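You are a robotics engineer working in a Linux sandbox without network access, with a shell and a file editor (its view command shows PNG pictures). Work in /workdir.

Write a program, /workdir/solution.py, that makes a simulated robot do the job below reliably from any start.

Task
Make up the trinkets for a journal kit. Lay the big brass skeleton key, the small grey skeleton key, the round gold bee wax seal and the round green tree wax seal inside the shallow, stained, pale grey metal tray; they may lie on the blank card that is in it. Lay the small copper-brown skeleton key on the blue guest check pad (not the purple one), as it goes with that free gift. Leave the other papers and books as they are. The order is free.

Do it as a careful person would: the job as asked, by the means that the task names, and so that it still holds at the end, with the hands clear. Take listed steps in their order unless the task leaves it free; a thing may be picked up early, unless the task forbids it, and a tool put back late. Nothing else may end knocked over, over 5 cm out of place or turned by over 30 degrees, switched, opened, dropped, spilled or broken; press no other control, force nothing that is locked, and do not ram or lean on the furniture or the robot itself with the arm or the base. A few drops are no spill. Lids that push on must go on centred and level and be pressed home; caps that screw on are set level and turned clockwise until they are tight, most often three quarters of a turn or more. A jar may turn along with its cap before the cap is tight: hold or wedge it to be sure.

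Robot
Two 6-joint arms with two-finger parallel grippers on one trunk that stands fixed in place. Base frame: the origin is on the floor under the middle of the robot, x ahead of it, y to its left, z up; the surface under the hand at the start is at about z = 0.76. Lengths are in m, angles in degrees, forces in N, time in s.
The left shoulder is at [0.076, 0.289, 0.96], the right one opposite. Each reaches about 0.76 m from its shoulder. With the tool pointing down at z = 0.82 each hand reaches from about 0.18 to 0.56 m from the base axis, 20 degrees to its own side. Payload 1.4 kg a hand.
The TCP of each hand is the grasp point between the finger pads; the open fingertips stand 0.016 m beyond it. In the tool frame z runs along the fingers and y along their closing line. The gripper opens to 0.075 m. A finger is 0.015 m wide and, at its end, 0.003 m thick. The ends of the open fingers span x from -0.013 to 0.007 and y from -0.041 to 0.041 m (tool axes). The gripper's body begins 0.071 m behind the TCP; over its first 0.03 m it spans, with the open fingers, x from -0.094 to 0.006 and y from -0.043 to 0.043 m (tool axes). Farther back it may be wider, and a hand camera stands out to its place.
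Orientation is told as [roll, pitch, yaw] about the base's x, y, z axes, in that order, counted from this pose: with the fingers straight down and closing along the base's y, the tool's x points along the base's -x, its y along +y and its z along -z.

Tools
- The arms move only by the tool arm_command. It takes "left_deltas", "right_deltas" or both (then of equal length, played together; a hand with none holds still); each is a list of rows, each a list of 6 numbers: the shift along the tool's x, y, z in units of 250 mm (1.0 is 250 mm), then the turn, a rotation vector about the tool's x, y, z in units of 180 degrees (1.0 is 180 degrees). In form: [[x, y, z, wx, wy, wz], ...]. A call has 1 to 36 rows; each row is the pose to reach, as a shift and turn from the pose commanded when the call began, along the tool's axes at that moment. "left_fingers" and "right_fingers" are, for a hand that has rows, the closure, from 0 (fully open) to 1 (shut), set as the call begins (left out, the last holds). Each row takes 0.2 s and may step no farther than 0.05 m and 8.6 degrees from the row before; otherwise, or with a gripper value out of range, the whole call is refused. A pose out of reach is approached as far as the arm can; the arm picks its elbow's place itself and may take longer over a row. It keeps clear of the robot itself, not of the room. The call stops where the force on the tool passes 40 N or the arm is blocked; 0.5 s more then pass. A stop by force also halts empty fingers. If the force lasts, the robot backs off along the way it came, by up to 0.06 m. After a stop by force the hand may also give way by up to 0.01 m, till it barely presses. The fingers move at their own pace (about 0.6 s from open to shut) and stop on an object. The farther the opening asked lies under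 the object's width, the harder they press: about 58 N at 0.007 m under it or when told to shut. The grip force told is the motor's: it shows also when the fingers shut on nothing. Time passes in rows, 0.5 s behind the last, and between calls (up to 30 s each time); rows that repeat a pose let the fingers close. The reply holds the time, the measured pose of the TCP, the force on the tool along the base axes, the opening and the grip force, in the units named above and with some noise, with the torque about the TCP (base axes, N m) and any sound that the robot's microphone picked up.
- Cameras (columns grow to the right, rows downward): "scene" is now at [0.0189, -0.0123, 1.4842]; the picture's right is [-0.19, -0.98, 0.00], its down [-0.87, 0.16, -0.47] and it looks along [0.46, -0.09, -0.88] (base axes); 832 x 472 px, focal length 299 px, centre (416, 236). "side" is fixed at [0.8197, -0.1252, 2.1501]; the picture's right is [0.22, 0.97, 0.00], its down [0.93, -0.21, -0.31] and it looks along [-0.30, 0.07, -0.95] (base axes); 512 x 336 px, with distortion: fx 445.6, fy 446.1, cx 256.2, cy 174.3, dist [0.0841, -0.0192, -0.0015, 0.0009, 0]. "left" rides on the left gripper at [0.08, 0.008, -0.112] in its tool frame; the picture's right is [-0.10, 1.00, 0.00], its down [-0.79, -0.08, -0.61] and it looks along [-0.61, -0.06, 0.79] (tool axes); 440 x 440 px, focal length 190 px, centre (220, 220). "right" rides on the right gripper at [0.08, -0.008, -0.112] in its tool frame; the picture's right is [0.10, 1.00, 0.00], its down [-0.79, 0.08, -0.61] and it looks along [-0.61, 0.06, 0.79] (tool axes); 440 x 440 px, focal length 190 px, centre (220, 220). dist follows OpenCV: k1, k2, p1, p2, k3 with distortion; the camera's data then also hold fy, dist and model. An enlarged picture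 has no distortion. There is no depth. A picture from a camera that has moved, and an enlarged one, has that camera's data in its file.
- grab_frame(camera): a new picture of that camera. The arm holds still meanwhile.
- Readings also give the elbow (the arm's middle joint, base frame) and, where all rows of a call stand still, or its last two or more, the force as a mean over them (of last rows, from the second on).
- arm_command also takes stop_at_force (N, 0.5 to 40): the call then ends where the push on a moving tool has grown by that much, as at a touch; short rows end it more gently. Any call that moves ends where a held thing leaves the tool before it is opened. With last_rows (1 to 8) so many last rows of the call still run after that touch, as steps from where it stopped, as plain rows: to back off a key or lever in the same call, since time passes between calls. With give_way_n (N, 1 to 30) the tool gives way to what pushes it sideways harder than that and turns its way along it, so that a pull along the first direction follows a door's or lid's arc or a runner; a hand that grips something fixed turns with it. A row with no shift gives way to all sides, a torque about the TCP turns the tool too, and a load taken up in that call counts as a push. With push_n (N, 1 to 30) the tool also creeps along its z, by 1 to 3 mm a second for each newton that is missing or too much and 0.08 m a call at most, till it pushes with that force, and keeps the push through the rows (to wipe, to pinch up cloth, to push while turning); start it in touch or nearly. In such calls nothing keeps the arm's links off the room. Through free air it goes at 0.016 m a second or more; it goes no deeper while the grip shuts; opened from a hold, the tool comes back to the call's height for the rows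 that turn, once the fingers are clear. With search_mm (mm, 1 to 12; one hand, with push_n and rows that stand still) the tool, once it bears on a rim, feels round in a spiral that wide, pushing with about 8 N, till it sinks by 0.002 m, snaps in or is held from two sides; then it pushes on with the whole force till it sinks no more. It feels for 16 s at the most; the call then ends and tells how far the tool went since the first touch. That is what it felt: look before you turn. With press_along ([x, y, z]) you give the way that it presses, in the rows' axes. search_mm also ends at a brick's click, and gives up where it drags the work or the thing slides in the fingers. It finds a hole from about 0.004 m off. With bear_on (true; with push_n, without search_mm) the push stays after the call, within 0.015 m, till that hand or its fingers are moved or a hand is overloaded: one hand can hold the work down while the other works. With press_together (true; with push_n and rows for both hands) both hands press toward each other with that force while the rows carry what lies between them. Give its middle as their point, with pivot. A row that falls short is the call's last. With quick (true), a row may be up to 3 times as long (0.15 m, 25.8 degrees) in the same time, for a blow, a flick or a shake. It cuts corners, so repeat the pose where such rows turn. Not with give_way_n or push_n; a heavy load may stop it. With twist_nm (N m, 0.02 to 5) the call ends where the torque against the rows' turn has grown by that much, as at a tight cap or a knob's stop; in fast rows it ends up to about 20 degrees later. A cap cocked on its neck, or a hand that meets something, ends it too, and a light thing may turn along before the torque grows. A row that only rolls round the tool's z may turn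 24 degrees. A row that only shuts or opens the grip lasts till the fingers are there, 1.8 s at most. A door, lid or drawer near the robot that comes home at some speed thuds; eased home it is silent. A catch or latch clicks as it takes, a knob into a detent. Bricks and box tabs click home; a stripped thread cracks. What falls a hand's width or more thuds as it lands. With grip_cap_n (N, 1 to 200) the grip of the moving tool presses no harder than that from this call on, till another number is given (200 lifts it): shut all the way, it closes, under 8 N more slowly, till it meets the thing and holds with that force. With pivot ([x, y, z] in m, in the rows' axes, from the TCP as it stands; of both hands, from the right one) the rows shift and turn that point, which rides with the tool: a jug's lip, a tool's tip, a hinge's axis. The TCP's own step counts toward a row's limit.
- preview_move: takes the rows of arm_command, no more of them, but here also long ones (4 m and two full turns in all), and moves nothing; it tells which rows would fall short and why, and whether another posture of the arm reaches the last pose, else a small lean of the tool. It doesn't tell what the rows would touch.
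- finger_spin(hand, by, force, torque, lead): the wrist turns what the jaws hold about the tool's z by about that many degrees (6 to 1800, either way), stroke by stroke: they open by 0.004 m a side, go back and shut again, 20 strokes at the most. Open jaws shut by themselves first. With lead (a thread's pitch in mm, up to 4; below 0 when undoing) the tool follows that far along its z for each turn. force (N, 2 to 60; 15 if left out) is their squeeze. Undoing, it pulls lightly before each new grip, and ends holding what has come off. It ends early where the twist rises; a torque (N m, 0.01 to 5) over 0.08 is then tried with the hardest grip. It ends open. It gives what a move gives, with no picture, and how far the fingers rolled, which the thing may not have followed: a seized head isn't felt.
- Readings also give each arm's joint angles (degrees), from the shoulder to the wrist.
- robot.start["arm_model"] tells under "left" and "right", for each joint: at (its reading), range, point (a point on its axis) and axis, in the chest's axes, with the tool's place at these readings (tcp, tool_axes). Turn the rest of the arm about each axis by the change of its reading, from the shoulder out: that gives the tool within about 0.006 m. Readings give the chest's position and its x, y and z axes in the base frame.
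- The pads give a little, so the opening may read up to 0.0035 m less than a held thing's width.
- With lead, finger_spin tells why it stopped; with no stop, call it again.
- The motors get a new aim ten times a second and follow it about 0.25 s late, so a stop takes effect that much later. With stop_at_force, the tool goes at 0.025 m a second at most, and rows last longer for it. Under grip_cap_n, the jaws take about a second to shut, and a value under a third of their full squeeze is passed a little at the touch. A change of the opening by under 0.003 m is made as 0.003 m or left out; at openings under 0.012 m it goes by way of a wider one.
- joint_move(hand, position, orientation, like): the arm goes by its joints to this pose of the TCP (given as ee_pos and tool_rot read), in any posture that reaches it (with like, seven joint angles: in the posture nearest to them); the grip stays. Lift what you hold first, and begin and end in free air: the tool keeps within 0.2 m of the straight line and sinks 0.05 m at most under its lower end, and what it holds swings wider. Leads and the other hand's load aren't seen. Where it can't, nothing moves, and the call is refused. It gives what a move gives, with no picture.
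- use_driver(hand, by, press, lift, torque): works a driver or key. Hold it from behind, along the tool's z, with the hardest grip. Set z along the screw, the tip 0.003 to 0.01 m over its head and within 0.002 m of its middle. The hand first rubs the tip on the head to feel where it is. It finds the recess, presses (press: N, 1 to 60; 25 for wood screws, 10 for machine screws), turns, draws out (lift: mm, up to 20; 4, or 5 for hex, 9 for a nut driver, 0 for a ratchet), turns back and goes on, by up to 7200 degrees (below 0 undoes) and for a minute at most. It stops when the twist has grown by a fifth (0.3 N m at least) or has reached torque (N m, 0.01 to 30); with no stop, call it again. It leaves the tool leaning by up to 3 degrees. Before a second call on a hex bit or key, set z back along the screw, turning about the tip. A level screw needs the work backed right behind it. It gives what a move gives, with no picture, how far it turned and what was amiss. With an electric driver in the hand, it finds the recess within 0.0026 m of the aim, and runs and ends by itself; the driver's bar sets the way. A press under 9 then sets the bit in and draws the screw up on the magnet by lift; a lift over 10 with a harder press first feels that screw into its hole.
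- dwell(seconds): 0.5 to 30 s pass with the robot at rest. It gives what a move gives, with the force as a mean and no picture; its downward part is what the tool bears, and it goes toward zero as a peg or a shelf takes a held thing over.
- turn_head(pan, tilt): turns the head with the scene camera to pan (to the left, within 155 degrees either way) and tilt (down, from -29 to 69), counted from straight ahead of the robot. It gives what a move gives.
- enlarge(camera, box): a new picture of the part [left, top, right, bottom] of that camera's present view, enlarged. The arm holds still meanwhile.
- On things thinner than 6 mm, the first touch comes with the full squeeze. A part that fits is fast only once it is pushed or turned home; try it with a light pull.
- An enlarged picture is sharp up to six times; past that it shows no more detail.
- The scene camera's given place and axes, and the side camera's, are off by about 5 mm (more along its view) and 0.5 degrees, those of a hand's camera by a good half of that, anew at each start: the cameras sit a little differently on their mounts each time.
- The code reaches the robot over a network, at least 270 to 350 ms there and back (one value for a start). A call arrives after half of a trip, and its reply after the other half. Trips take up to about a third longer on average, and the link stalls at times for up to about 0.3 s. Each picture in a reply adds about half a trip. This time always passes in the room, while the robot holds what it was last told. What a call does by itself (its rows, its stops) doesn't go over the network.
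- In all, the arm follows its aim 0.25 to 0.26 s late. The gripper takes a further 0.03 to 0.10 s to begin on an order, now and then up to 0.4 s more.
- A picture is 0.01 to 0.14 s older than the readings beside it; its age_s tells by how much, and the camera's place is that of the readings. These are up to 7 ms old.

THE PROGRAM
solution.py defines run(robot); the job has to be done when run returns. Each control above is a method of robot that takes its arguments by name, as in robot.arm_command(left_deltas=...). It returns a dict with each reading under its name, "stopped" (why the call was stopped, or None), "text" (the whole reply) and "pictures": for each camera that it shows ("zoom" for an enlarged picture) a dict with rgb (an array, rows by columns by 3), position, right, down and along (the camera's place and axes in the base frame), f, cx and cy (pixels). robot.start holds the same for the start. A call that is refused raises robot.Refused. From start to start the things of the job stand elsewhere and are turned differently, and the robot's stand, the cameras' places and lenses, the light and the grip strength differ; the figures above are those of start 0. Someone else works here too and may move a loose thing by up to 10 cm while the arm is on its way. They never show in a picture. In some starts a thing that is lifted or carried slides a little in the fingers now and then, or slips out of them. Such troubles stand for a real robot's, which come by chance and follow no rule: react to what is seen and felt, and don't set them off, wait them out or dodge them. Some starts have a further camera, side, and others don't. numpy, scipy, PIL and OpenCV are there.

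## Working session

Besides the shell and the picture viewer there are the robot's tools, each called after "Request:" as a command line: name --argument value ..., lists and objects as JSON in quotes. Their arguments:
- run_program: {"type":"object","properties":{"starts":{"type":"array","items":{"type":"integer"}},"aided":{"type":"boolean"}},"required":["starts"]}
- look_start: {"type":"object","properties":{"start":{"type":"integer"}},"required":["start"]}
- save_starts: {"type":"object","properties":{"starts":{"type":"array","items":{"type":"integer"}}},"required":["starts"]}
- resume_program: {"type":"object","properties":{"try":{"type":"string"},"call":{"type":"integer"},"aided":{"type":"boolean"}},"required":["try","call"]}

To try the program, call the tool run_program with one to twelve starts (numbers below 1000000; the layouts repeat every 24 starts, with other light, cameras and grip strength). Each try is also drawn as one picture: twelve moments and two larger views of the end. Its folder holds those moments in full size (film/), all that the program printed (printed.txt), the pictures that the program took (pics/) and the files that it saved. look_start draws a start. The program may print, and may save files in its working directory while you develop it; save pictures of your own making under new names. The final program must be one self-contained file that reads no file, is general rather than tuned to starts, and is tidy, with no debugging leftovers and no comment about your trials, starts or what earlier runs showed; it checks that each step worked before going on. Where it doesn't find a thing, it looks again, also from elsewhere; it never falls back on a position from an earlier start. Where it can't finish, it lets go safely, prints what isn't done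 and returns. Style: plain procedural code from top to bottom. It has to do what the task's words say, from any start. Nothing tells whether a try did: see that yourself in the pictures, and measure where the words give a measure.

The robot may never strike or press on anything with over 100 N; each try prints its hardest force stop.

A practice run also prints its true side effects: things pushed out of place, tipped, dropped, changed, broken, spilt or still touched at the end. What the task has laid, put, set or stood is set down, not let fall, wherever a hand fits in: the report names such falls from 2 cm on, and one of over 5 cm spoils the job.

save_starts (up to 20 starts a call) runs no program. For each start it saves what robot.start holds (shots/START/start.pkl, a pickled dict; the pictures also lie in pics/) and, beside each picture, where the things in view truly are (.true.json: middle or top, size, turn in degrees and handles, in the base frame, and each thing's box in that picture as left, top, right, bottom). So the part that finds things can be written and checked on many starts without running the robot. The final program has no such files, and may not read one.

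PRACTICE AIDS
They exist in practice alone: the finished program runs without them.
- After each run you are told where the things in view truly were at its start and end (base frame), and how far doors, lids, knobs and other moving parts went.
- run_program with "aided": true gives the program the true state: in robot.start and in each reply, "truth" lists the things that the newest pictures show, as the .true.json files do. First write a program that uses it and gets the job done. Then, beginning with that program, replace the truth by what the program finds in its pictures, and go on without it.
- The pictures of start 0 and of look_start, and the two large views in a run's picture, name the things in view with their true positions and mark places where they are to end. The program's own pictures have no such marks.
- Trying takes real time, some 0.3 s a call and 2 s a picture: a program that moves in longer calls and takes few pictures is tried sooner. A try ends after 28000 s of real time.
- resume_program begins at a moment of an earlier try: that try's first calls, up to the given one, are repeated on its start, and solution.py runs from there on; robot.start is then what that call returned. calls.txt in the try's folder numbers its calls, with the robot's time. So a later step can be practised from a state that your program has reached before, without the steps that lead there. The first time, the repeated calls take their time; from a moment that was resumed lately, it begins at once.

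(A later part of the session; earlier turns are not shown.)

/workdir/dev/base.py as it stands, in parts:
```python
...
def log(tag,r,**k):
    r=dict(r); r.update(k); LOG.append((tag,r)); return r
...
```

View /tmp/a.png

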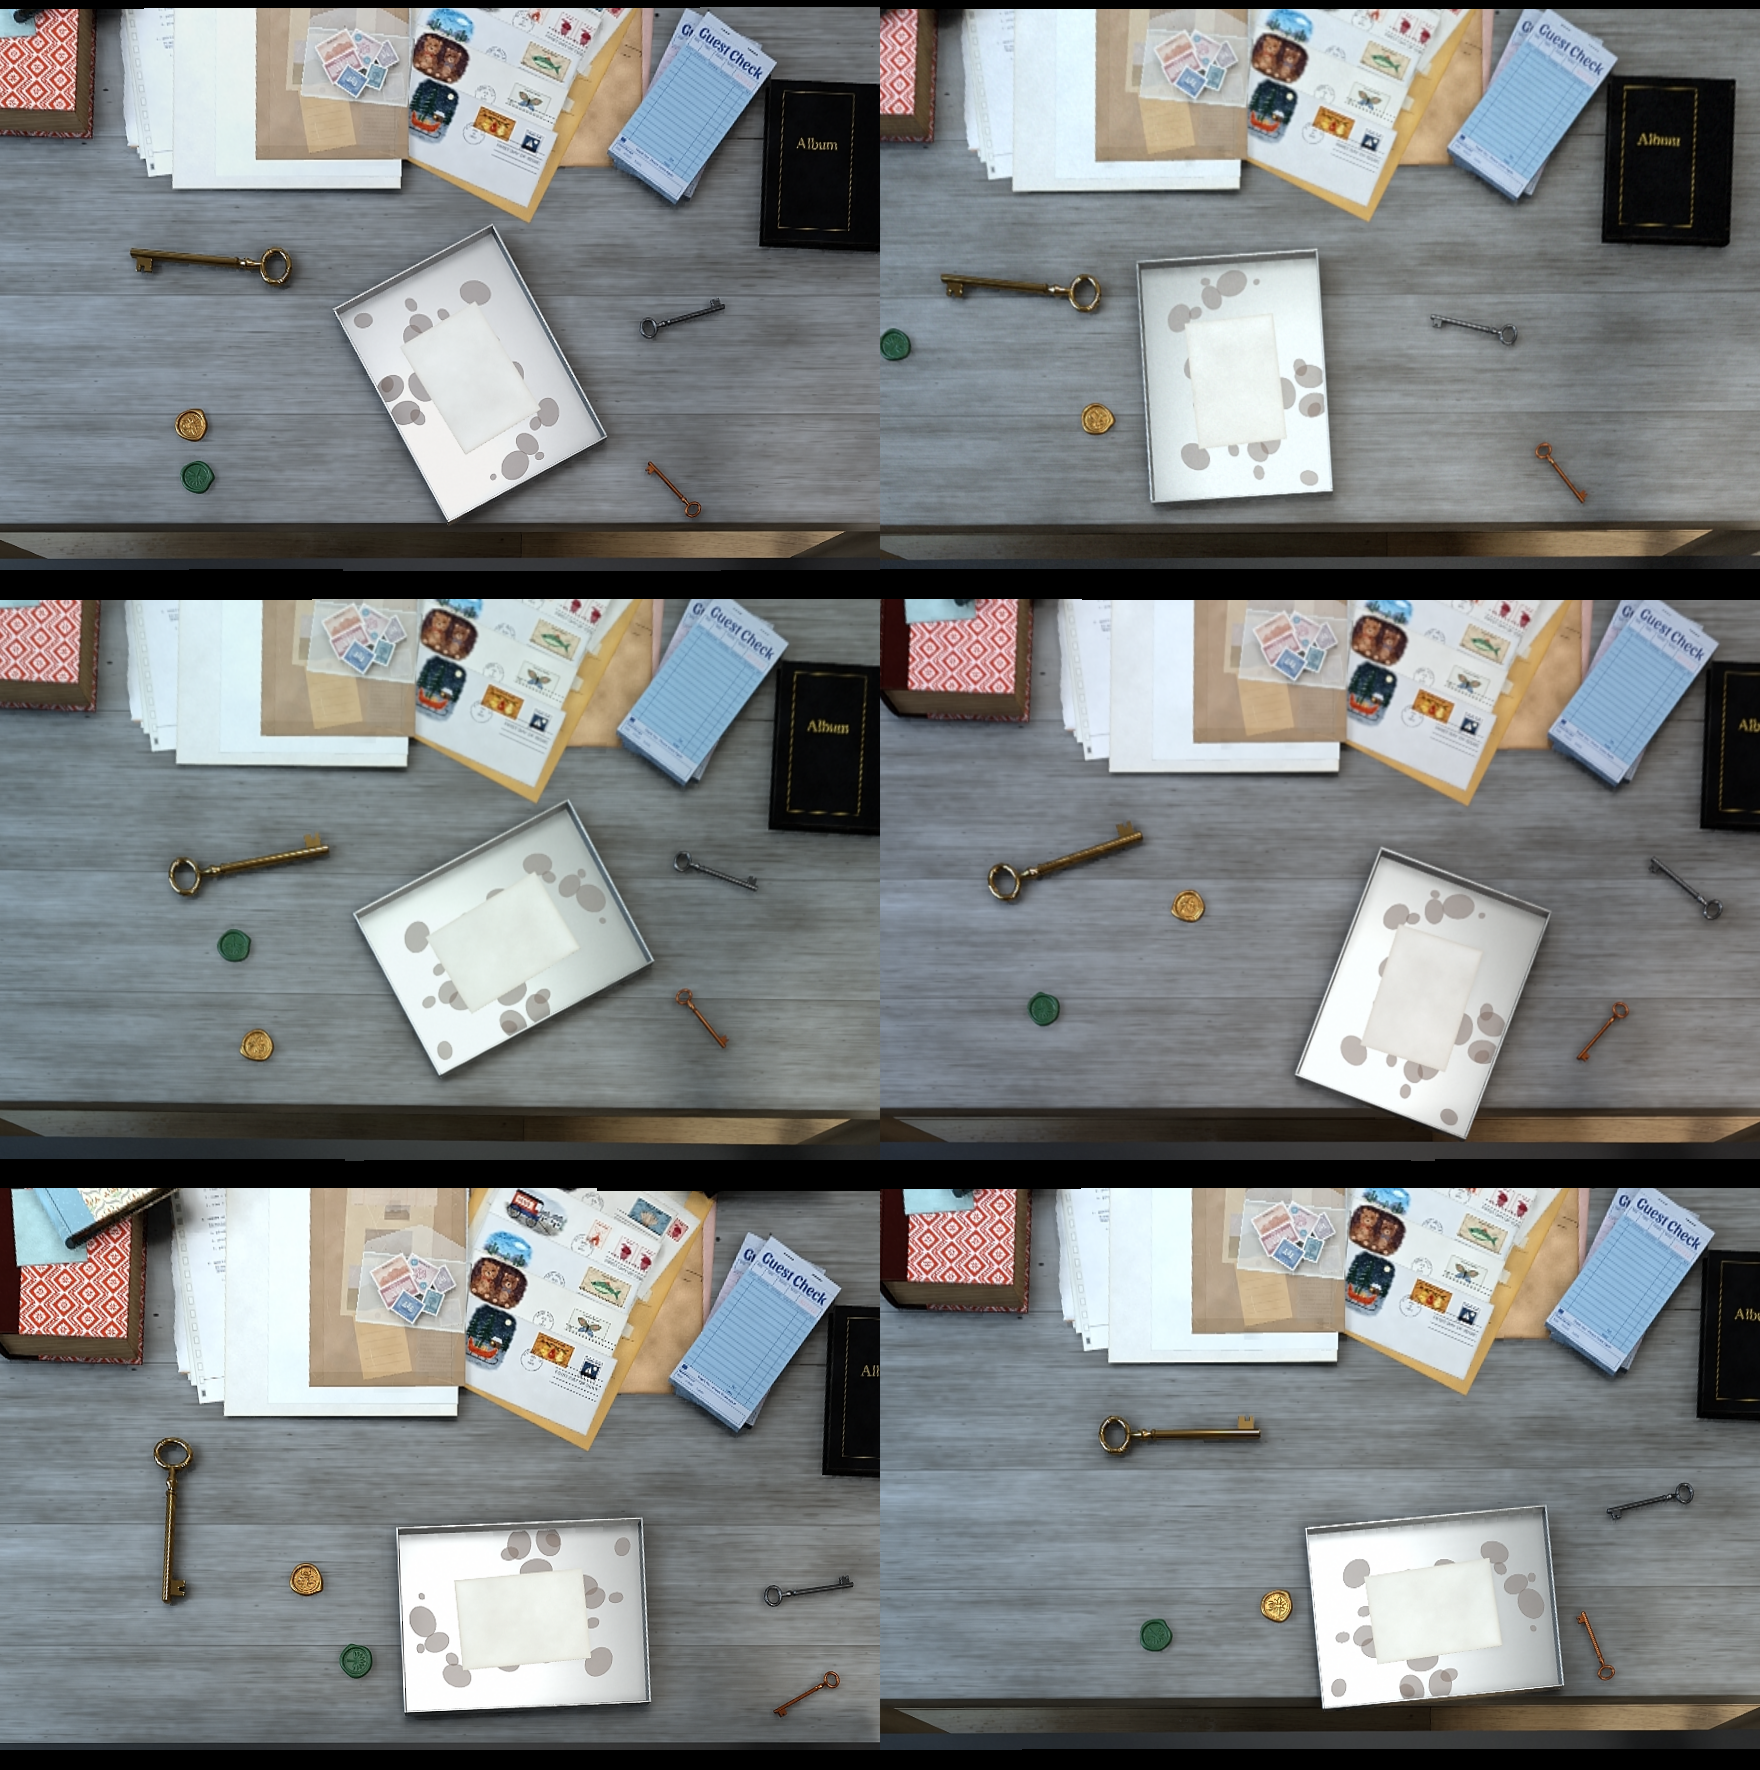

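View /tmp/b.png

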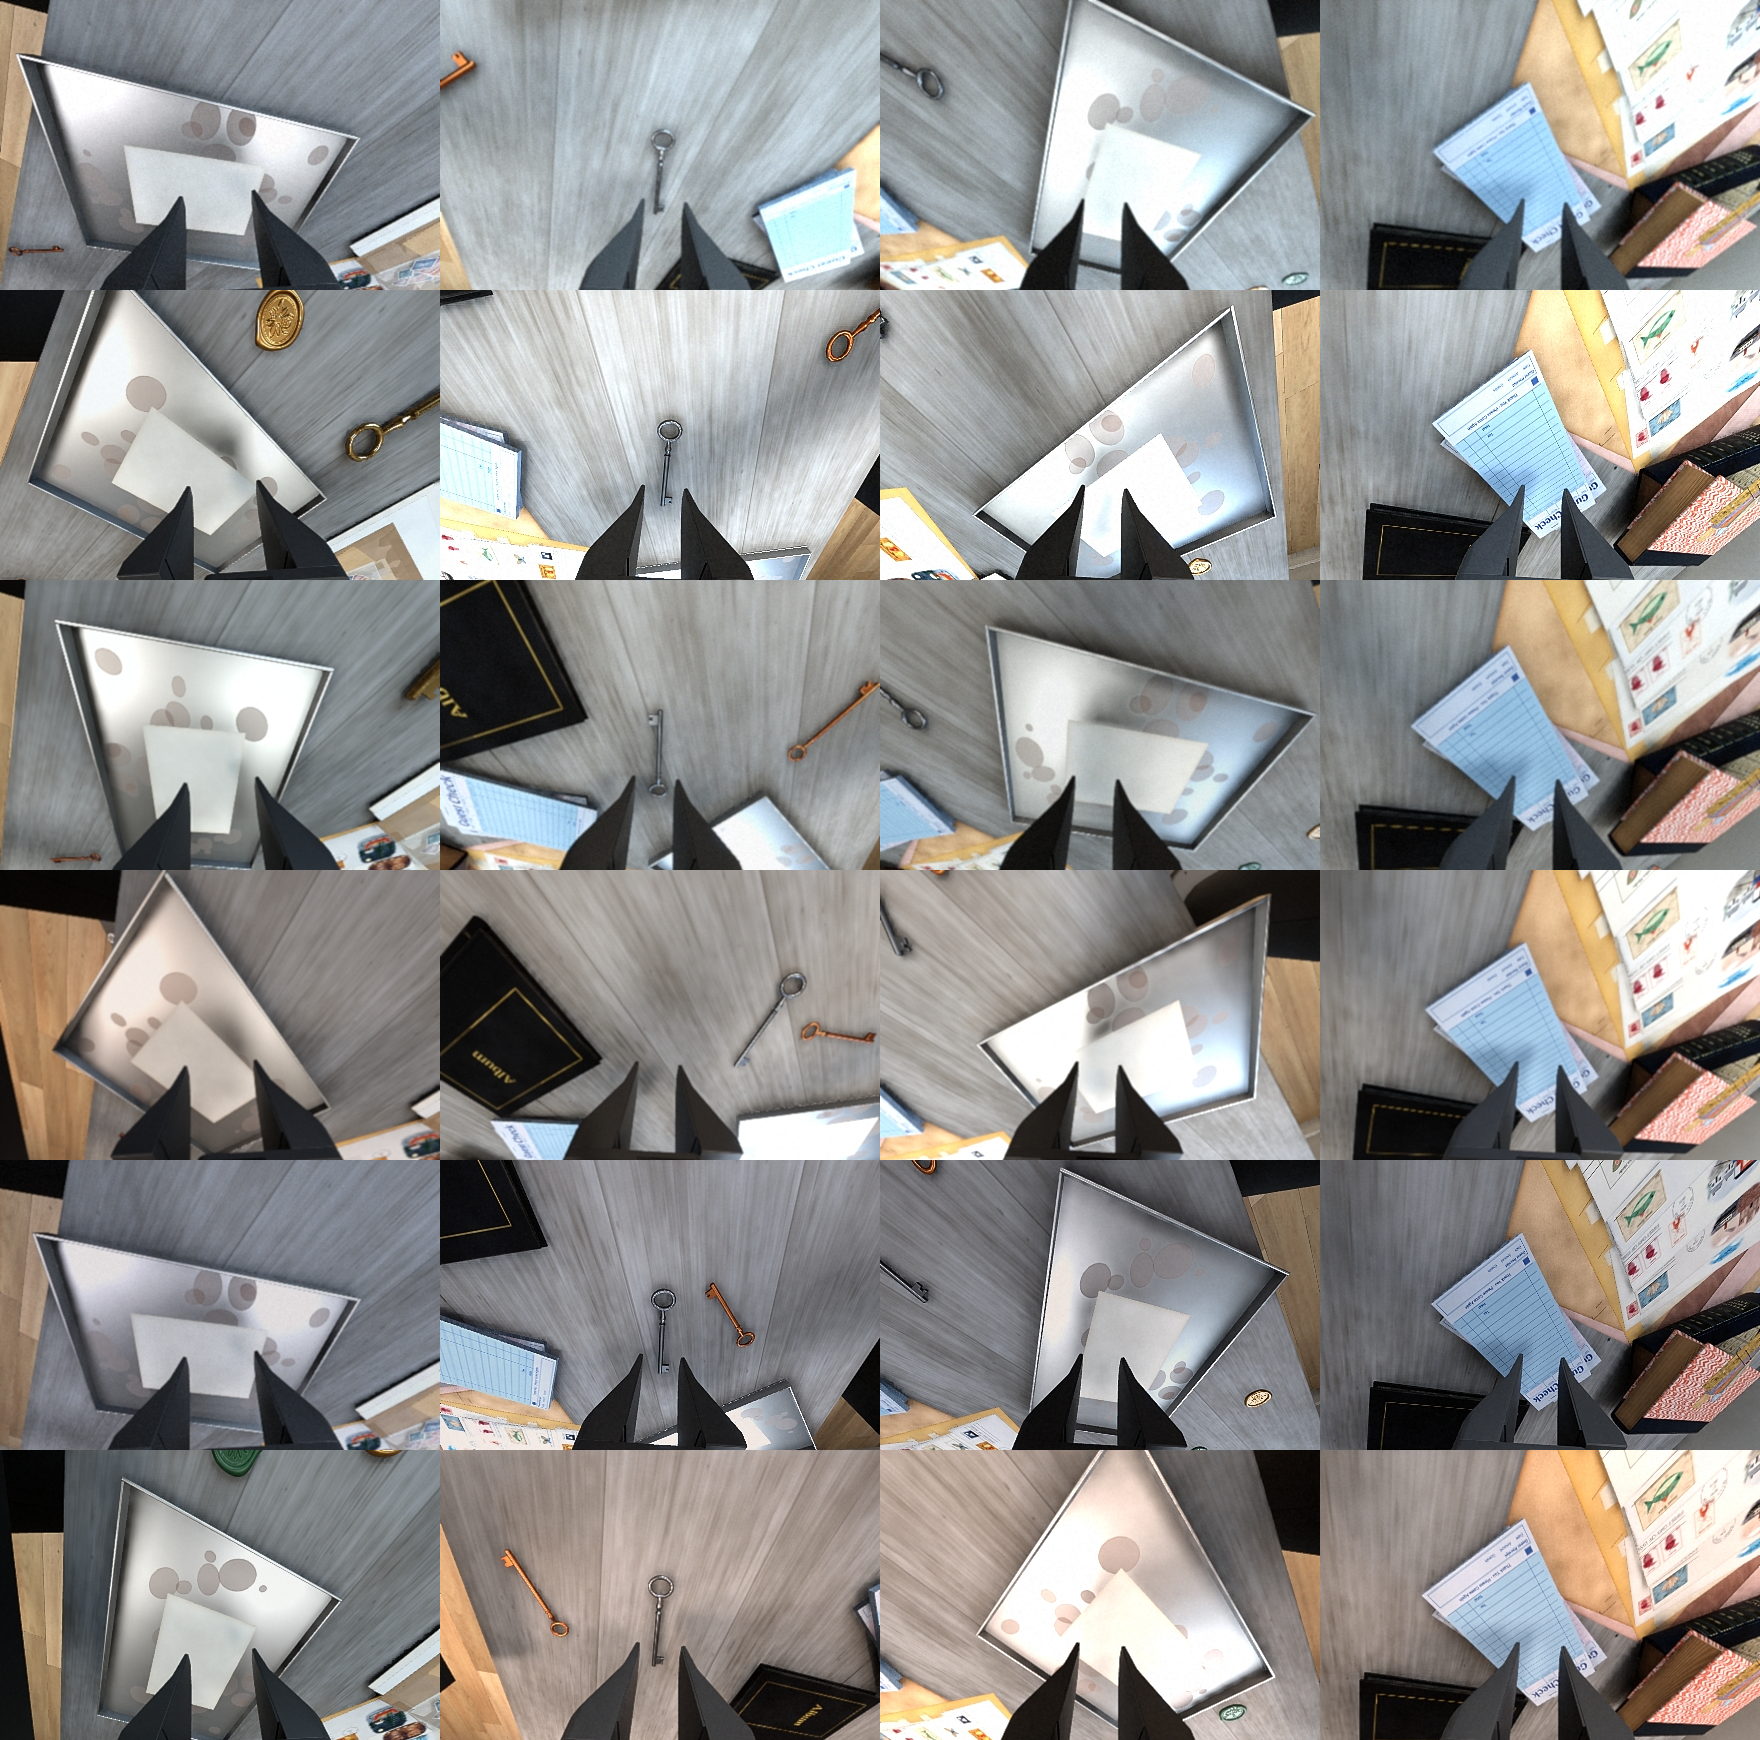

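```bash
cd /workdir/dev; cat > part1.py <<'EOF'
"""Make up the trinkets for a journal kit.

The head camera gives a top-down map of the desk in which the things are found by shape and
colour. Close to a thing, the hand camera is placed on that map by the wood grain, which tells
where the fingertips truly are. Each thing is pinched off the desk, carried low, set down, and
then looked for again where it belongs.

Lengths are in metres and angles in degrees. Maps have one pixel a millimetre; their rows run
along the base's -x and their columns along its -y.
"""
import cv2
import numpy as np
from scipy.ndimage import map_coordinates
from scipy.optimize import minimize
from scipy.spatial.transform import Rotation

MM = 0.001
DESK_Z = 0.76
MAP_CORNER = (0.80, 0.68)
MAP_SHAPE = (660, 1360)

# size: length and width; thick: height; neck: width where it is pinched.
THINGS = {
    "brass key": dict(size=(0.161, 0.040), thick=0.010, neck=0.0095, colour="gold", goal="tray"),
    "bee seal": dict(size=(0.032, 0.032), thick=0.004, neck=0.032, colour="gold", goal="tray"),
    "tree seal": dict(size=(0.032, 0.032), thick=0.004, neck=0.032, colour="green", goal="tray"),
    "grey key": dict(size=(0.088, 0.022), thick=0.006, neck=0.005, colour="grey", goal="tray"),
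    "copper key": dict(size=(0.073, 0.018), thick=0.005, neck=0.004, colour="copper", goal="pad"),
}
# edge: height of the outline over the desk; floor: height of what things are laid on.
GOALS = {
    "tray": dict(size=(0.240, 0.180), edge=0.014, floor=0.002, colour="pale"),
    "pad": dict(size=(0.170, 0.085), edge=0.014, floor=0.014, colour="blue"),
}


# ---------------------------------------------------------------- geometry and pictures

def turn(axes, angles):
    return Rotation.from_euler(axes, angles, degrees=True).as_matrix()


def wrap(angle, period=360.0):
    return (angle + period / 2) % period - period / 2


def spread(pose, points):
    """Points given along and across a thing lying at pose (x, y, yaw), in the base frame."""
    return np.asarray(points) @ turn("z", pose[2])[:2, :2].T + pose[:2]


def gather(pose, points):
    """The inverse of spread."""
    return (np.asarray(points) - pose[:2]) @ turn("z", pose[2])[:2, :2]


def corners(size):
    return np.array([[1, 1], [1, -1], [-1, -1], [-1, 1]]) * np.array(size) / 2


def camera_of(picture):
    axes = np.array([picture["right"], picture["down"], picture["along"]]).T
    f = picture["f"]
    lens = np.array([[f, 0, picture["cx"] - 0.5], [0, f, picture["cy"] - 0.5], [0, 0, 1]])
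    return dict(eye=np.array(picture["position"], float), lens=lens,
                axes=Rotation.from_matrix(axes).as_matrix())


def project(camera, points):
    rays = (np.asarray(points) - camera["eye"]) @ camera["axes"] @ camera["lens"].T
    return rays[..., :2] / rays[..., 2:]


def flatten(shots, z, corner=MAP_CORNER, shape=MAP_SHAPE):
    """Top-down view of the plane at height z, blended from shots of (rgb, camera, weight)."""
    total, weights = np.zeros(shape + (3,), np.float32), np.zeros(shape, np.float32)
    rows, cols = np.mgrid[:shape[0], :shape[1]]
    flags = cv2.INTER_LINEAR | cv2.WARP_INVERSE_MAP
    for rgb, camera, weight in shots:
        plane = np.array([[0, -MM, corner[0]], [-MM, 0, corner[1]], [0, 0, z]])
        plane[:, 2] -= camera["eye"]
        warp = camera["lens"] @ camera["axes"].T @ plane
        part = cv2.warpPerspective(weight, warp, shape[::-1], flags=flags)
        part *= (part >= 1) & (warp[2, 0] * cols + warp[2, 1] * rows + warp[2, 2] > 0.01)
        total += cv2.warpPerspective(np.float32(rgb), warp, shape[::-1], flags=flags) * part[..., None]
        weights += part
    seen = weights > 0
    rgb = total / np.maximum(weights, 1e-6)[..., None]
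    if seen.any():
        rgb[~seen] = np.median(rgb[seen], axis=0)
    red, green, blue = np.log(rgb + 10).transpose(2, 0, 1)
    return dict(corner=np.array(corner), z=z, eye=shots[0][1]["eye"], seen=seen,
                light=(red + green + blue) / 3, red=red - green, yellow=(red + green) / 2 - blue)


def head_shot(picture):
    """A head camera picture whose weight fades toward its border."""
    inside = np.pad(np.ones(picture["rgb"].shape[:2], np.uint8), 1)
    return picture["rgb"], camera_of(picture), cv2.distanceTransform(inside, cv2.DIST_L1, 3)[1:-1, 1:-1] - 1


def at_height(view, points, z_from, z_to):
    """Slide points of one level to another along the view's lines of sight."""
    eye = view["eye"]
    return eye[:2] + (np.asarray(points) - eye[:2]) * (eye[2] - z_to) / (eye[2] - z_from)


def pixels(view, points, z):
    """Rows and columns at which points of height z show in a view."""
    return (view["corner"] - at_height(view, points, z, view["z"])) / MM


def sample(image, places):
    return map_coordinates(image, np.moveaxis(places, -1, 0), order=1, mode="nearest", output=np.float32)


def blur(image, sigma):
    return cv2.GaussianBlur(image, (0, 0), sigma)


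def median(image, width):
    low, high = image.min(), image.max() + 1e-3
    levels = np.uint8((image - low) / (high - low) * 255 + 0.5)
    return np.float32(cv2.medianBlur(levels, width)) / 255 * (high - low) + low


# ---------------------------------------------------------------- finding things

def cue(view, colour):
    """An image that is bright where the view has that colour."""
    light, red, yellow = view["light"], view["red"], view["yellow"]
    if colour == "grey":
        return blur(np.minimum(np.abs(light - median(light, 17)), 0.5), 1.0)
    return blur({"gold": yellow, "green": -red, "copper": red, "pale": light,
                 "blue": 0.3 * light - 1.5 * red - yellow}[colour], 0.8)


def silhouette(name, u, v):
    """Which of the points u along and v across a thing it covers; a key's bow is at +u."""
    length, width = {**THINGS, **GOALS}[name]["size"]
    if name in GOALS:
        return (np.abs(u) < length / 2) & (np.abs(v) < width / 2)
    if "seal" in name:
        return np.hypot(u, v) < length / 2
    u, v = u / length, np.abs(v) / length
    bow = (np.hypot((u - 0.4) / 0.1, v / 0.123) < 1) & (np.hypot((u - 0.4) / 0.058, v / 0.081) > 1)
    shaft = (u > -0.5) & (u < 0.32) & (v < 0.03)
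    bit = (np.abs(u + 0.41) < 0.046) & (v < 0.118)
    return bow + shaft * 1.0 + 0.5 * (bit & ~shaft)


def stencil(name, step, yaw=0.0):
    """A thing's cover on a map grid, the cells in and round it, and the cells' places."""
    length, width = {**THINGS, **GOALS}[name]["size"]
    border = 0.2 * width
    half = int((np.hypot(length, width) / 2 + border) / step)
    fine = (3 * half + 1 - np.arange(6 * half + 3)) * step / 3
    grid = np.stack(np.meshgrid(fine, fine, indexing="ij"), -1)
    u, v = np.moveaxis(gather(np.array([0, 0, yaw]), grid), -1, 0)
    cover = np.float32(silhouette(name, u, v))
    near = cv2.distanceTransform(np.uint8(cover == 0), cv2.DIST_L2, 3) * step / 3 < max(border, 0.006)
    cover = cv2.resize(cover, None, fx=1 / 3, fy=1 / 3, interpolation=cv2.INTER_AREA)
    return cover, near[1::3, 1::3], grid[1::3, 1::3]


def candidates(view, name, image, z, count):
    """Rough poses at which a thing's shape stands out best in a cue image."""
    length = {**THINGS, **GOALS}[name]["size"][0]
    scale = max(2, round(length / 0.045))
    small = cv2.resize(image, None, fx=1 / scale, fy=1 / scale, interpolation=cv2.INTER_AREA)
    best, best_yaw = np.full(small.shape, -1.0), np.zeros(small.shape)
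    for yaw in range(0, 1 if "seal" in name else 180 if name in GOALS else 360, 6):
        cover, near, _ = stencil(name, scale * MM, yaw)
        kernel = (cover - cover[near].mean()) * near
        mean_kernel = np.float32(near / near.sum())
        mean = cv2.filter2D(small, -1, mean_kernel)
        variance = cv2.filter2D(small * small, -1, mean_kernel) - mean * mean
        score = cv2.filter2D(small, -1, kernel / np.sqrt((kernel ** 2).sum() * near.sum()))
        score /= np.sqrt(np.maximum(variance, 0) + 0.04 ** 2)
        best_yaw[score > best] = yaw
        best = np.maximum(best, score)
    poses = []
    for _ in range(count):
        row, col = np.unravel_index(best.argmax(), best.shape)
        place = view["corner"] - ((np.array([row, col]) + 0.5) * scale - 0.5) * MM
        poses.append(np.append(at_height(view, place, view["z"], z), best_yaw[row, col]))
        best[max(row - 6, 0):row + 7, max(col - 6, 0):col + 7] = -1
    return poses


def polish(score, pose):
    """The nearby pose with the best score, and that score."""
    unit = np.array([0.002, 0.002, 2.0])
    result = minimize(lambda step: -score(pose + step * unit), np.zeros(3), method="Nelder-Mead",
                      options=dict(initial_simplex=np.vstack([np.zeros(3), np.eye(3)]),
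                                   xatol=0.05, fatol=1e-3))
    return pose + result.x * unit, -result.fun


def colour_fits(colour, red, yellow):
    """Whether a thing that is so much redder and yellower than its ground has that colour."""
    if colour == "gold":
        return yellow > 0.2 and -0.1 < red < 0.6 * yellow
    if colour == "copper":
        return red > 0.15 and 0.15 * red < yellow < 1.8 * red
    if colour == "green":
        return red < -0.2 and yellow > -0.2
    return abs(red) < 0.13 and abs(yellow) < 0.22


def match_thing(view, name, floor, guess):
    """Candidates for a thing, each as (likeness, pose, redness, yellowness)."""
    z = floor + THINGS[name]["thick"] / 2
    image, seen = cue(view, THINGS[name]["colour"]), np.float32(view["seen"])
    cover, near, grid = stencil(name, MM)
    cover, grid = blur(cover, 1.0)[near], grid[near]

    def likeness(pose):
        places = pixels(view, spread(pose, grid), z)
        weight = sample(seen, places)
        if weight @ cover < 0.5 * cover.sum():
            return 0.0
        spreads = np.cov(sample(image, places), cover, aweights=weight)
        return spreads[0, 1] / np.sqrt((spreads[0, 0] + 0.02 ** 2) * spreads[1, 1])

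    matches = []
    for start in candidates(view, name, image, z, 8) + ([] if guess is None else [guess]):
        pose, score = polish(likeness, start)
        places = pixels(view, spread(pose, grid), z)
        shown = sample(seen, places) > 0.99
        inner, outer = places[shown & (cover > 0.6)], places[shown & (cover < 0.05)]
        if len(inner) and len(outer):
            tint = [np.median(sample(view[c], inner)) - np.median(sample(view[c], outer))
                    for c in ("red", "yellow")]
            matches.append((score, pose, *tint))
    return sorted(matches, key=lambda match: -match[0])


def find_thing(view, name, floor=DESK_Z, guess=None):
    """A thing's pose (x, y, yaw) in a view, or None."""
    for score, pose, red, yellow in match_thing(view, name, floor, guess):
        if score > (0.8 if "seal" in name else 0.55) and colour_fits(THINGS[name]["colour"], red, yellow):
            return pose
    return None


def fit_goal(view, name, guess):
    """Fit the outline of the tray or pad near a guess: (pose, share of it that shows an edge)."""
    goal = GOALS[name]
    z = DESK_Z + goal["edge"]
    image, seen = cue(view, goal["colour"]), np.float32(view["seen"])
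    ends = corners(goal["size"])
    sides = np.linspace(ends, np.roll(ends, -1, axis=0), 42, axis=1)[:, 1:-1]
    outward = np.array([[1, 0], [0, -1], [-1, 0], [0, 1]])[:, None] * 0.0015

    def support(pose):
        inner, outer = (pixels(view, spread(pose, sides + way * outward), z) for way in (-1, 1))
        shown = sample(seen, inner) * sample(seen, outer)
        edge = np.tanh((sample(image, inner) - sample(image, outer)) / 0.12) * shown
        return edge.sum(1), shown.sum(1)

    def score(pose):
        edge, shown = support(pose)
        return edge.sum() / max(shown.sum(), 40)

    shifts = np.arange(-0.014, 0.015, 0.002)
    starts = [guess + [dx, dy, yaw] for dx in shifts for dy in shifts for yaw in (-2.5, 0, 2.5)]
    pose, _ = polish(score, max(starts, key=score))
    edge, shown = support(pose)
    counted = shown > 8
    if not (counted[::2].any() and counted[1::2].any()):
        return pose, 0.0
    return pose, min(score(pose), 2 * (edge[counted] / shown[counted]).min())


def find_goal(view, name):
    """The pose (x, y, yaw of the long side) of the tray or the pad, or None."""
    image = cue(view, GOALS[name]["colour"])
    for guess in candidates(view, name, image, DESK_Z + GOALS[name]["edge"], 3):
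        pose, score = fit_goal(view, name, guess)
        if score > 0.45:
            return pose
    return None
EOF
cat > test_scene.py <<'EOF'
import sys,pickle,time,glob
from part1 import *
np.set_printoptions(precision=1,suppress=True,linewidth=200)
def truth(T):
    out={}
    for t in T:
        if 'centre' not in t or 'size' not in t: continue
        n={'brass skeleton key':'brass key','bee wax seal':'bee seal','tree wax seal':'tree seal','dyeing tray':'tray'}.get(t['name'])
        if t['name']=='small skeleton key': n='grey key' if t['size'][0]>0.08 else 'copper key'
        yaw=t['yaw']
        if t['name']=='guest check pad' and t['centre'][2]>0.768: n='pad'; yaw+=90
        if n: out[n]=np.array([*t['centre'][:2],yaw])
    return out
if __name__=='__main__':
  for f in sorted(glob.glob('../runs/005_*/log.pkl')+glob.glob('../runs/003_*/log.pkl')):
    L=pickle.load(open(f,'rb')); T=truth(L[0][1]['truth']); t0=time.time()
    view=flatten([head_shot(r['pictures']['zoom']) for k,r in L if k=='zoom'],DESK_Z)
    print(f[8:-8],end=' ')
    for n in GOALS:
        c=candidates(view,n,cue(view,GOALS[n]['colour']),0.774,3); fs=[fit_goal(view,n,g) for g in c]
        p=fs[0][0]
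        print(n,(p-T[n])[:2]*1000,round(wrap(p[2]-T[n][2],180),1),[round(float(s),2) for _,s in fs],end=' ')
    print()
    for n in THINGS:
        M=match_thing(view,n,DESK_Z,None)
        good=[m for m in M if np.linalg.norm(m[1][:2]-T[n][:2])<0.02][:1]; bad=[m for m in M if np.linalg.norm(m[1][:2]-T[n][:2])>0.03 and colour_fits(THINGS[n]['colour'],*m[2:])][:1]
        print('  ',n[:5],*['%.2f r%.2f y%.2f'%(m[0],m[2],m[3]) for m in good],'|',*['%.2f'%m[0] for m in bad],end='')
    print(' t',round(time.time()-t0,1))
EOF
python3 test_scene.py
```

```text
003_start0 tray [4.7 1.7] -0.5 [0.99, -0.02, -0.1] pad [-2.4  4.3] -0.8 [0.19, -0.02, -0.0] 
   brass 0.88 r0.17 y0.44 | 0.66   bee s 0.97 r0.28 y0.66 | 0.81   tree  0.96 r-0.44 y0.05 | 0.48   grey  0.84 r-0.01 y-0.03 | 0.74   coppe 0.92 r0.39 y0.45 | t 10.6
003_start1 tray [13.7  6.1] 0.2 [0.58, -0.09, 0.19] pad [8.9 7.5] -0.8 [0.59, 0.04, -0.03] 
   brass 0.87 r0.22 y0.51 | 0.66   bee s 0.97 r0.27 y0.65 | 0.78   tree  0.97 r-0.41 y0.05 |   grey  0.83 r-0.02 y-0.04 | 0.75   coppe 0.91 r0.36 y0.42 | t 10.0
003_start4 tray [2.1 0.7] -0.4 [0.91, 0.09, 0.19] pad [-4.9  6.8] 0.2 [0.88, 0.12, -0.08] 
   brass 0.85 r0.19 y0.40 | 0.66   bee s 0.97 r0.30 y0.69 | 0.77   tree  0.97 r-0.42 y0.07 | 0.59   grey  0.87 r-0.01 y-0.04 | 0.75   coppe 0.92 r0.41 y0.45 | t 10.0
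003_start8 tray [-0.2 -0.9] 0.6 [1.0, 0.07, 0.1] pad [-6.6  3.3] -0.2 [0.37, 0.0, 0.0] 
   brass 0.84 r0.20 y0.44 | 0.66   bee s 0.95 r0.28 y0.68 | 0.78   tree  0.95 r-0.44 y0.07 |   grey  0.81 r-0.03 y-0.06 | 0.74   coppe 0.92 r0.40 y0.49 | 0.55 t 10.3
005_start10 tray [ 3.1 -0.1] 0.5 [1.0, -0.06, 0.21] pad [-1.2  3. ] -0.3 [0.8, 0.07, 0.0] 
   brass 0.87 r0.22 y0.52 | 0.67   bee s 0.96 r0.23 y0.67 | 0.66   tree  0.96 r-0.41 y0.07 |   grey  0.85 r0.00 y0.00 | 0.74   coppe 0.93 r0.42 y0.59 | t 9.7
005_start11 tray [-6.   2.1] -0.2 [1.0, 0.07, 0.15] pad [-9.9  6.4] -0.3 [0.77, 0.07, 0.0] 
   brass 0.86 r0.22 y0.49 | 0.67   bee s 0.97 r0.31 y0.73 | 0.67   tree  0.96 r-0.37 y0.06 | 0.51   grey  0.86 r0.01 y-0.01 | 0.76   coppe 0.93 r0.44 y0.59 | t 10.3
005_start2 tray [-4.3  6.4] 0.3 [1.0, 0.0, 0.13] pad [-9.7 10. ] -0.4 [0.84, 0.0, 0.0] 
   brass 0.90 r0.24 y0.59 | 0.67   bee s 0.97 r0.32 y0.75 | 0.66   tree  0.97 r-0.45 y0.06 |   grey  0.86 r0.00 y-0.01 | 0.74   coppe 0.94 r0.51 y0.64 | t 10.0
005_start3 tray [-4.4 -3.9] 0.6 [1.0, 0.03, 0.02] pad [-6.7 -0.5] 0.1 [0.77, 0.0, 0.0] 
   brass 0.87 r0.21 y0.51 | 0.67   bee s 0.96 r0.28 y0.71 | 0.67   tree  0.96 r-0.42 y0.04 | 0.56   grey  0.80 r-0.00 y-0.01 | 0.76   coppe 0.92 r0.41 y0.55 | t 9.1
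005_start5 tray [5.1 1.8] -1.0 [1.0, -0.09, -0.0] pad [-1.2  1.4] 0.0 [0.45, 0.0, 0.0] 
   brass 0.87 r0.20 y0.50 | 0.67   bee s 0.97 r0.28 y0.71 | 0.66   tree  0.97 r-0.43 y0.07 |   grey  0.80 r-0.00 y-0.01 | 0.74   coppe 0.93 r0.41 y0.55 | t 6.2
005_start6 tray [ 2.8 -1.1] 0.2 [1.0, -0.07, 0.02] pad [-2.1  1.5] 0.4 [0.71, 0.0, 0.0] 
   brass 0.88 r0.23 y0.55 | 0.67   bee s 0.96 r0.29 y0.71 | 0.66   tree  0.96 r-0.45 y0.06 |   grey  0.86 r-0.01 y-0.03 | 0.75   coppe 0.92 r0.44 y0.58 | t 5.9
005_start7 tray [ 1.  -5.6] 1.2 [1.0, 0.01, -0.01] pad [-3.1  0.2] -0.0 [0.1, 0.0, 0.0] 
   brass 0.89 r0.22 y0.50 | 0.67   bee s 0.96 r0.29 y0.68 | 0.67   tree  0.96 r-0.41 y0.06 | 0.71   grey  0.82 r-0.00 y-0.03 | 0.73   coppe 0.93 r0.48 y0.58 | t 6.0
005_start9 tray [-3.6 -2.9] -0.7 [0.98, 0.18, 0.21] pad [-9.5  1.4] -0.8 [0.11, -0.03, -0.02] 
   brass 0.87 r0.25 y0.58 | 0.67   bee s 0.95 r0.32 y0.72 | 0.82   tree  0.90 r-0.37 y0.08 |   grey  0.87 r-0.00 y-0.01 | 0.76   coppe 0.94 r0.57 y0.70 | t 6.0
```

```bash
cd /workdir/dev; python3 - <<'EOF'
s=open('part1.py').read()
a=s.index('def match_thing'); b=s.index('def fit_goal')
s=s[:a]+'''def match_thing(view, name, image, z, start):
    """Fit a thing near a rough pose: (likeness, pose); 0 if what lies there has another colour."""
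    seen = np.float32(view["seen"])
    cover, near, grid = stencil(name, MM)
    cover, grid = blur(cover, 1.0)[near], grid[near]

    def likeness(pose, part=slice(None), hidden=0.0):
        places = pixels(view, spread(pose, grid[part]), z)
        weight = sample(seen, places)
        if weight @ cover[part] < 0.5 * cover[part].sum():
            return hidden
        spreads = np.cov(sample(image, places), cover[part], aweights=weight)
        return spreads[0, 1] / np.sqrt((spreads[0, 0] + 0.02 ** 2) * spreads[1, 1])

    pose, score = polish(likeness, start)
    if "key" in name:
        bow = grid[:, 0] > 0.3 * THINGS[name]["size"][0]
        score = min(score, likeness(pose, bow, hidden=0.6))
    places = pixels(view, spread(pose, grid), z)
    shown = sample(seen, places) > 0.99
    inner, outer = places[shown & (cover > 0.6)], places[shown & (cover < 0.05)]
    if not (len(inner) and len(outer)):
        return 0.0, pose
    tint = [np.median(sample(view[c], inner)) - np.median(sample(view[c], outer)) for c in ("red", "yellow")]
    return score * colour_fits(THINGS[name]["colour"], *tint), pose


def find_thing(view, name, floor=DESK_Z, guess=None):
    """A thing's pose (x, y, yaw) in a view, or None."""
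    z = floor + THINGS[name]["thick"] / 2
    image = cue(view, THINGS[name]["colour"])
    enough = 0.85 if "seal" in name else 0.55
    score, pose = (0.0, None) if guess is None else match_thing(view, name, image, z, guess)
    if score < (enough + 1) / 2:
        matches = [match_thing(view, name, image, z, start) for start in candidates(view, name, image, z, 8)]
        score, pose = max(matches + [(score, pose)], key=lambda match: match[0])
    return pose if score > enough else None


'''+s[b:]
s=s.replace('''image, seen = cue(view, goal["colour"]), np.float32(view["seen"])
    ends''','''image, seen = blur(view["light"] - view["yellow"] * 2 / 3, 0.8), np.float32(view["seen"])
    ends''')
open('part1.py','w').write(s)
t=open('test_scene.py').read()
t=t.replace("M=match_thing(view,n,DESK_Z,None)","im=cue(view,THINGS[n]['colour']);M=sorted([match_thing(view,n,im,0.763,c) for c in candidates(view,n,im,0.763,8)],key=lambda m:-m[0])")
t=t.replace(" and colour_fits(THINGS[n]['colour'],*m[2:])","").replace("'%.2f r%.2f y%.2f'%(m[0],m[2],m[3])","'%.2f'%m[0]").replace("    print()\n","")
open('test_scene.py','w').write(t)
EOF
python3 test_scene.py
```

```text
003_start0 tray [4.6 1.7] -0.5 [0.99, -0.02, -0.1] pad [4.9 0.4] -0.3 [0.95, -0.02, -0.0]    brass 0.88 | 0.29   bee s 0.97 | 0.81   tree  0.96 | 0.48   grey  0.82 | 0.41   coppe 0.92 | 0.00 t 10.7
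003_start1 tray [13.7  6.1] 0.3 [0.6, -0.09, 0.19] pad [11.9  6.7] -0.1 [0.96, -0.52, 0.43]    brass 0.87 | 0.37   bee s 0.97 | 0.78   tree  0.97 | 0.00   grey  0.83 | 0.40   coppe 0.91 | 0.00 t 10.0
003_start4 tray [2.1 0.7] -0.4 [0.9, 0.08, 0.2] pad [-3.4  5.9] -0.4 [0.95, -0.32, 0.02]    brass 0.86 | 0.29   bee s 0.97 | 0.77   tree  0.97 | 0.59   grey  0.87 | 0.38   coppe 0.92 | 0.00 t 10.3
003_start8 tray [-0.3 -0.9] 0.6 [1.0, 0.06, 0.11] pad [-0.1 -0.6] -0.2 [0.96, -0.0, -0.0]    brass 0.84 | 0.35   bee s 0.95 | 0.78   tree  0.95 | 0.00   grey  0.81 | 0.42   coppe 0.91 | 0.44 t 10.7
005_start10 tray [ 3.2 -0.2] 0.6 [1.0, -0.08, 0.04] pad [1.6 2.7] -0.1 [0.97, -0.56, 0.0]    brass 0.87 | 0.28   bee s 0.97 | 0.66   tree  0.96 | 0.00   grey  0.85 | 0.40   coppe 0.93 | 0.00 t 7.6
005_start11 tray [-6.1  2.1] -0.2 [1.0, 0.0, 0.16] pad [-7.3  4.8] 0.0 [0.97, -0.55, 0.0]    brass 0.86 | 0.29   bee s 0.97 | 0.67   tree  0.96 | 0.51   grey  0.86 | 0.55   coppe 0.93 | 0.00 t 10.4
005_start2 tray [-4.4  6.3] 0.4 [1.0, 0.0, 0.05] pad [-7.2  9.4] -0.4 [0.95, 0.0, 0.0]    brass 0.90 | 0.37   bee s 0.97 | 0.66   tree  0.97 | 0.00   grey  0.82 | 0.41   coppe 0.94 | 0.00 t 11.0
005_start3 tray [-4.3 -3.9] 0.6 [1.0, 0.01, -0.02] pad [-3.5 -1.6] -0.2 [0.95, 0.0, 0.0]    brass 0.87 | 0.36   bee s 0.96 | 0.67   tree  0.96 | 0.57   grey  0.80 | 0.41   coppe 0.92 | 0.00 t 9.4
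005_start5 tray [5.1 1.8] -1.0 [1.0, -0.1, -0.01] pad [ 2.7 -0.7] -0.7 [0.96, 0.0, 0.0]    brass 0.87 | 0.30   bee s 0.97 | 0.66   tree  0.97 | 0.00   grey  0.74 | 0.39   coppe 0.93 | 0.00 t 9.3
005_start6 tray [ 2.8 -1.1] 0.3 [1.0, -0.06, 0.02] pad [ 1.5 -0.7] -0.2 [0.97, -0.53, 0.17]    brass 0.88 | 0.29   bee s 0.96 | 0.66   tree  0.96 | 0.00   grey  0.84 | 0.42   coppe 0.92 | 0.00 t 8.6
005_start7 tray [ 1.  -5.7] 1.2 [1.0, 0.0, -0.04] pad [ 3.5 -2.8] 0.1 [0.95, 0.0, 0.0]    brass 0.89 | 0.29   bee s 0.96 | 0.68   tree  0.96 | 0.60   grey  0.82 | 0.36   coppe 0.93 | 0.00 t 9.3
005_start9 tray [-3.5 -2.7] -0.8 [0.98, 0.19, 0.18] pad [-2.7 -1.8] -0.0 [0.98, -0.55, 0.66]    brass 0.87 | 0.35   bee s 0.95 | 0.82   tree  0.90 | 0.00   grey  0.87 | 0.57   coppe 0.94 | 0.00 t 9.6
```

```bash
cd /workdir/dev; python3 - <<'EOF'
s=open('part1.py').read()
s=s.replace("MAP_SHAPE = (660, 1360)","MAP_SHAPE = (612, 1360)")
s=s.replace('''def match_thing(view, name, image, z, start):
    """Fit a thing near a rough pose: (likeness, pose); 0 if what lies there has another colour."""''','''def match_thing(view, name, image, z, start, expected=False):
    """Fit a thing near a rough pose: (likeness, pose); 0 if what lies there has another colour.

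    A key has to show its bow, unless it is expected at that pose.
    """''')
s=s.replace("likeness(pose, bow, hidden=0.6))","likeness(pose, bow, hidden=0.7 if expected else 0.0))")
s=s.replace('enough = 0.85 if "seal" in name else 0.55','enough = 0.85 if "seal" in name else 0.6')
s=s.replace("else match_thing(view, name, image, z, guess)","else match_thing(view, name, image, z, guess, True)")
open('part1.py','w').write(s)
EOF
cat > fing2.py <<'EOF'
from part1 import *
import pickle
np.set_printoptions(precision=1,suppress=True,linewidth=200)
R0=np.diag([-1.,1,-1])
L=pickle.load(open(f'/workdir/runs/003_start0/log.pkl','rb'))
F=[(r,L[i-1][1]) for i,(k,r) in enumerate(L) if k=='fing']
def tc(r,rd,h='left'):
    c=camera_of(r['pictures']['zoom']);R=turn('xyz',rd[h+'_tool_rot'])@R0
    return dict(eye=R.T@(c['eye']-rd[h+'_ee_pos'])-np.array([0.0087-0.007,-0.0023,0.0155-0.016]),axes=R.T@c['axes'],lens=c['lens'])
c=tc(*F[2]);g=F[2][1]['left_finger_gap']
for p in((242,168),(273,224),(371,332),(400,385),(180,174),(152,233),(18,392)):
    d=c['axes']@np.linalg.inv(c['lens'])@[*p,1];P=c['eye']+d*(0.0065-c['eye'][0])/d[0];print(p,P*1000,abs(P[1]*1000)-g*500)
S=[(0.016,-0.004,0.003),(-0.004,-0.020,0.0075),(-0.045,-0.052,0.028),(-0.07,-0.07,0.03)]
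ims=[]
for r,rd in F[:3]:
    c=tc(r,rd);g=rd['left_finger_gap'];im=(255*(r['pictures']['zoom']['rgb'][...,::-1]/255.)**0.6).astype(np.uint8).copy()
    for w in(-1,1):
        for a,b in zip(S,S[1:]):
            P=[[x,w*(g/2+t),z] for z,xb,tt in(a,b) for x in(xb,0.007) for t in(0,tt)]
            cv2.polylines(im,[cv2.convexHull(np.int32(project(c,P)+.5))],True,(0,0,255),1)
    ims.append(im)
cv2.imwrite('/tmp/a.png',np.hstack(ims))
EOF
python3 fing2.py
```

```text
(242, 168) [ 6.5  8.7 16.9] 1.2044235574432234
(273, 224) [  6.5  15.1 -11. ] 7.635765998724906
(371, 332) [  6.5  29.9 -46.6] 22.444159928240147
(400, 385) [  6.5  31.9 -58.4] 24.446060112889988
(180, 174) [ 6.5 -8.7 16.4] 1.2980742138951316
(152, 233) [  6.5 -13.8 -10.8] 6.352025069446506
(18, 392) [  6.5 -32.8 -55.2] 25.308421007846743
```

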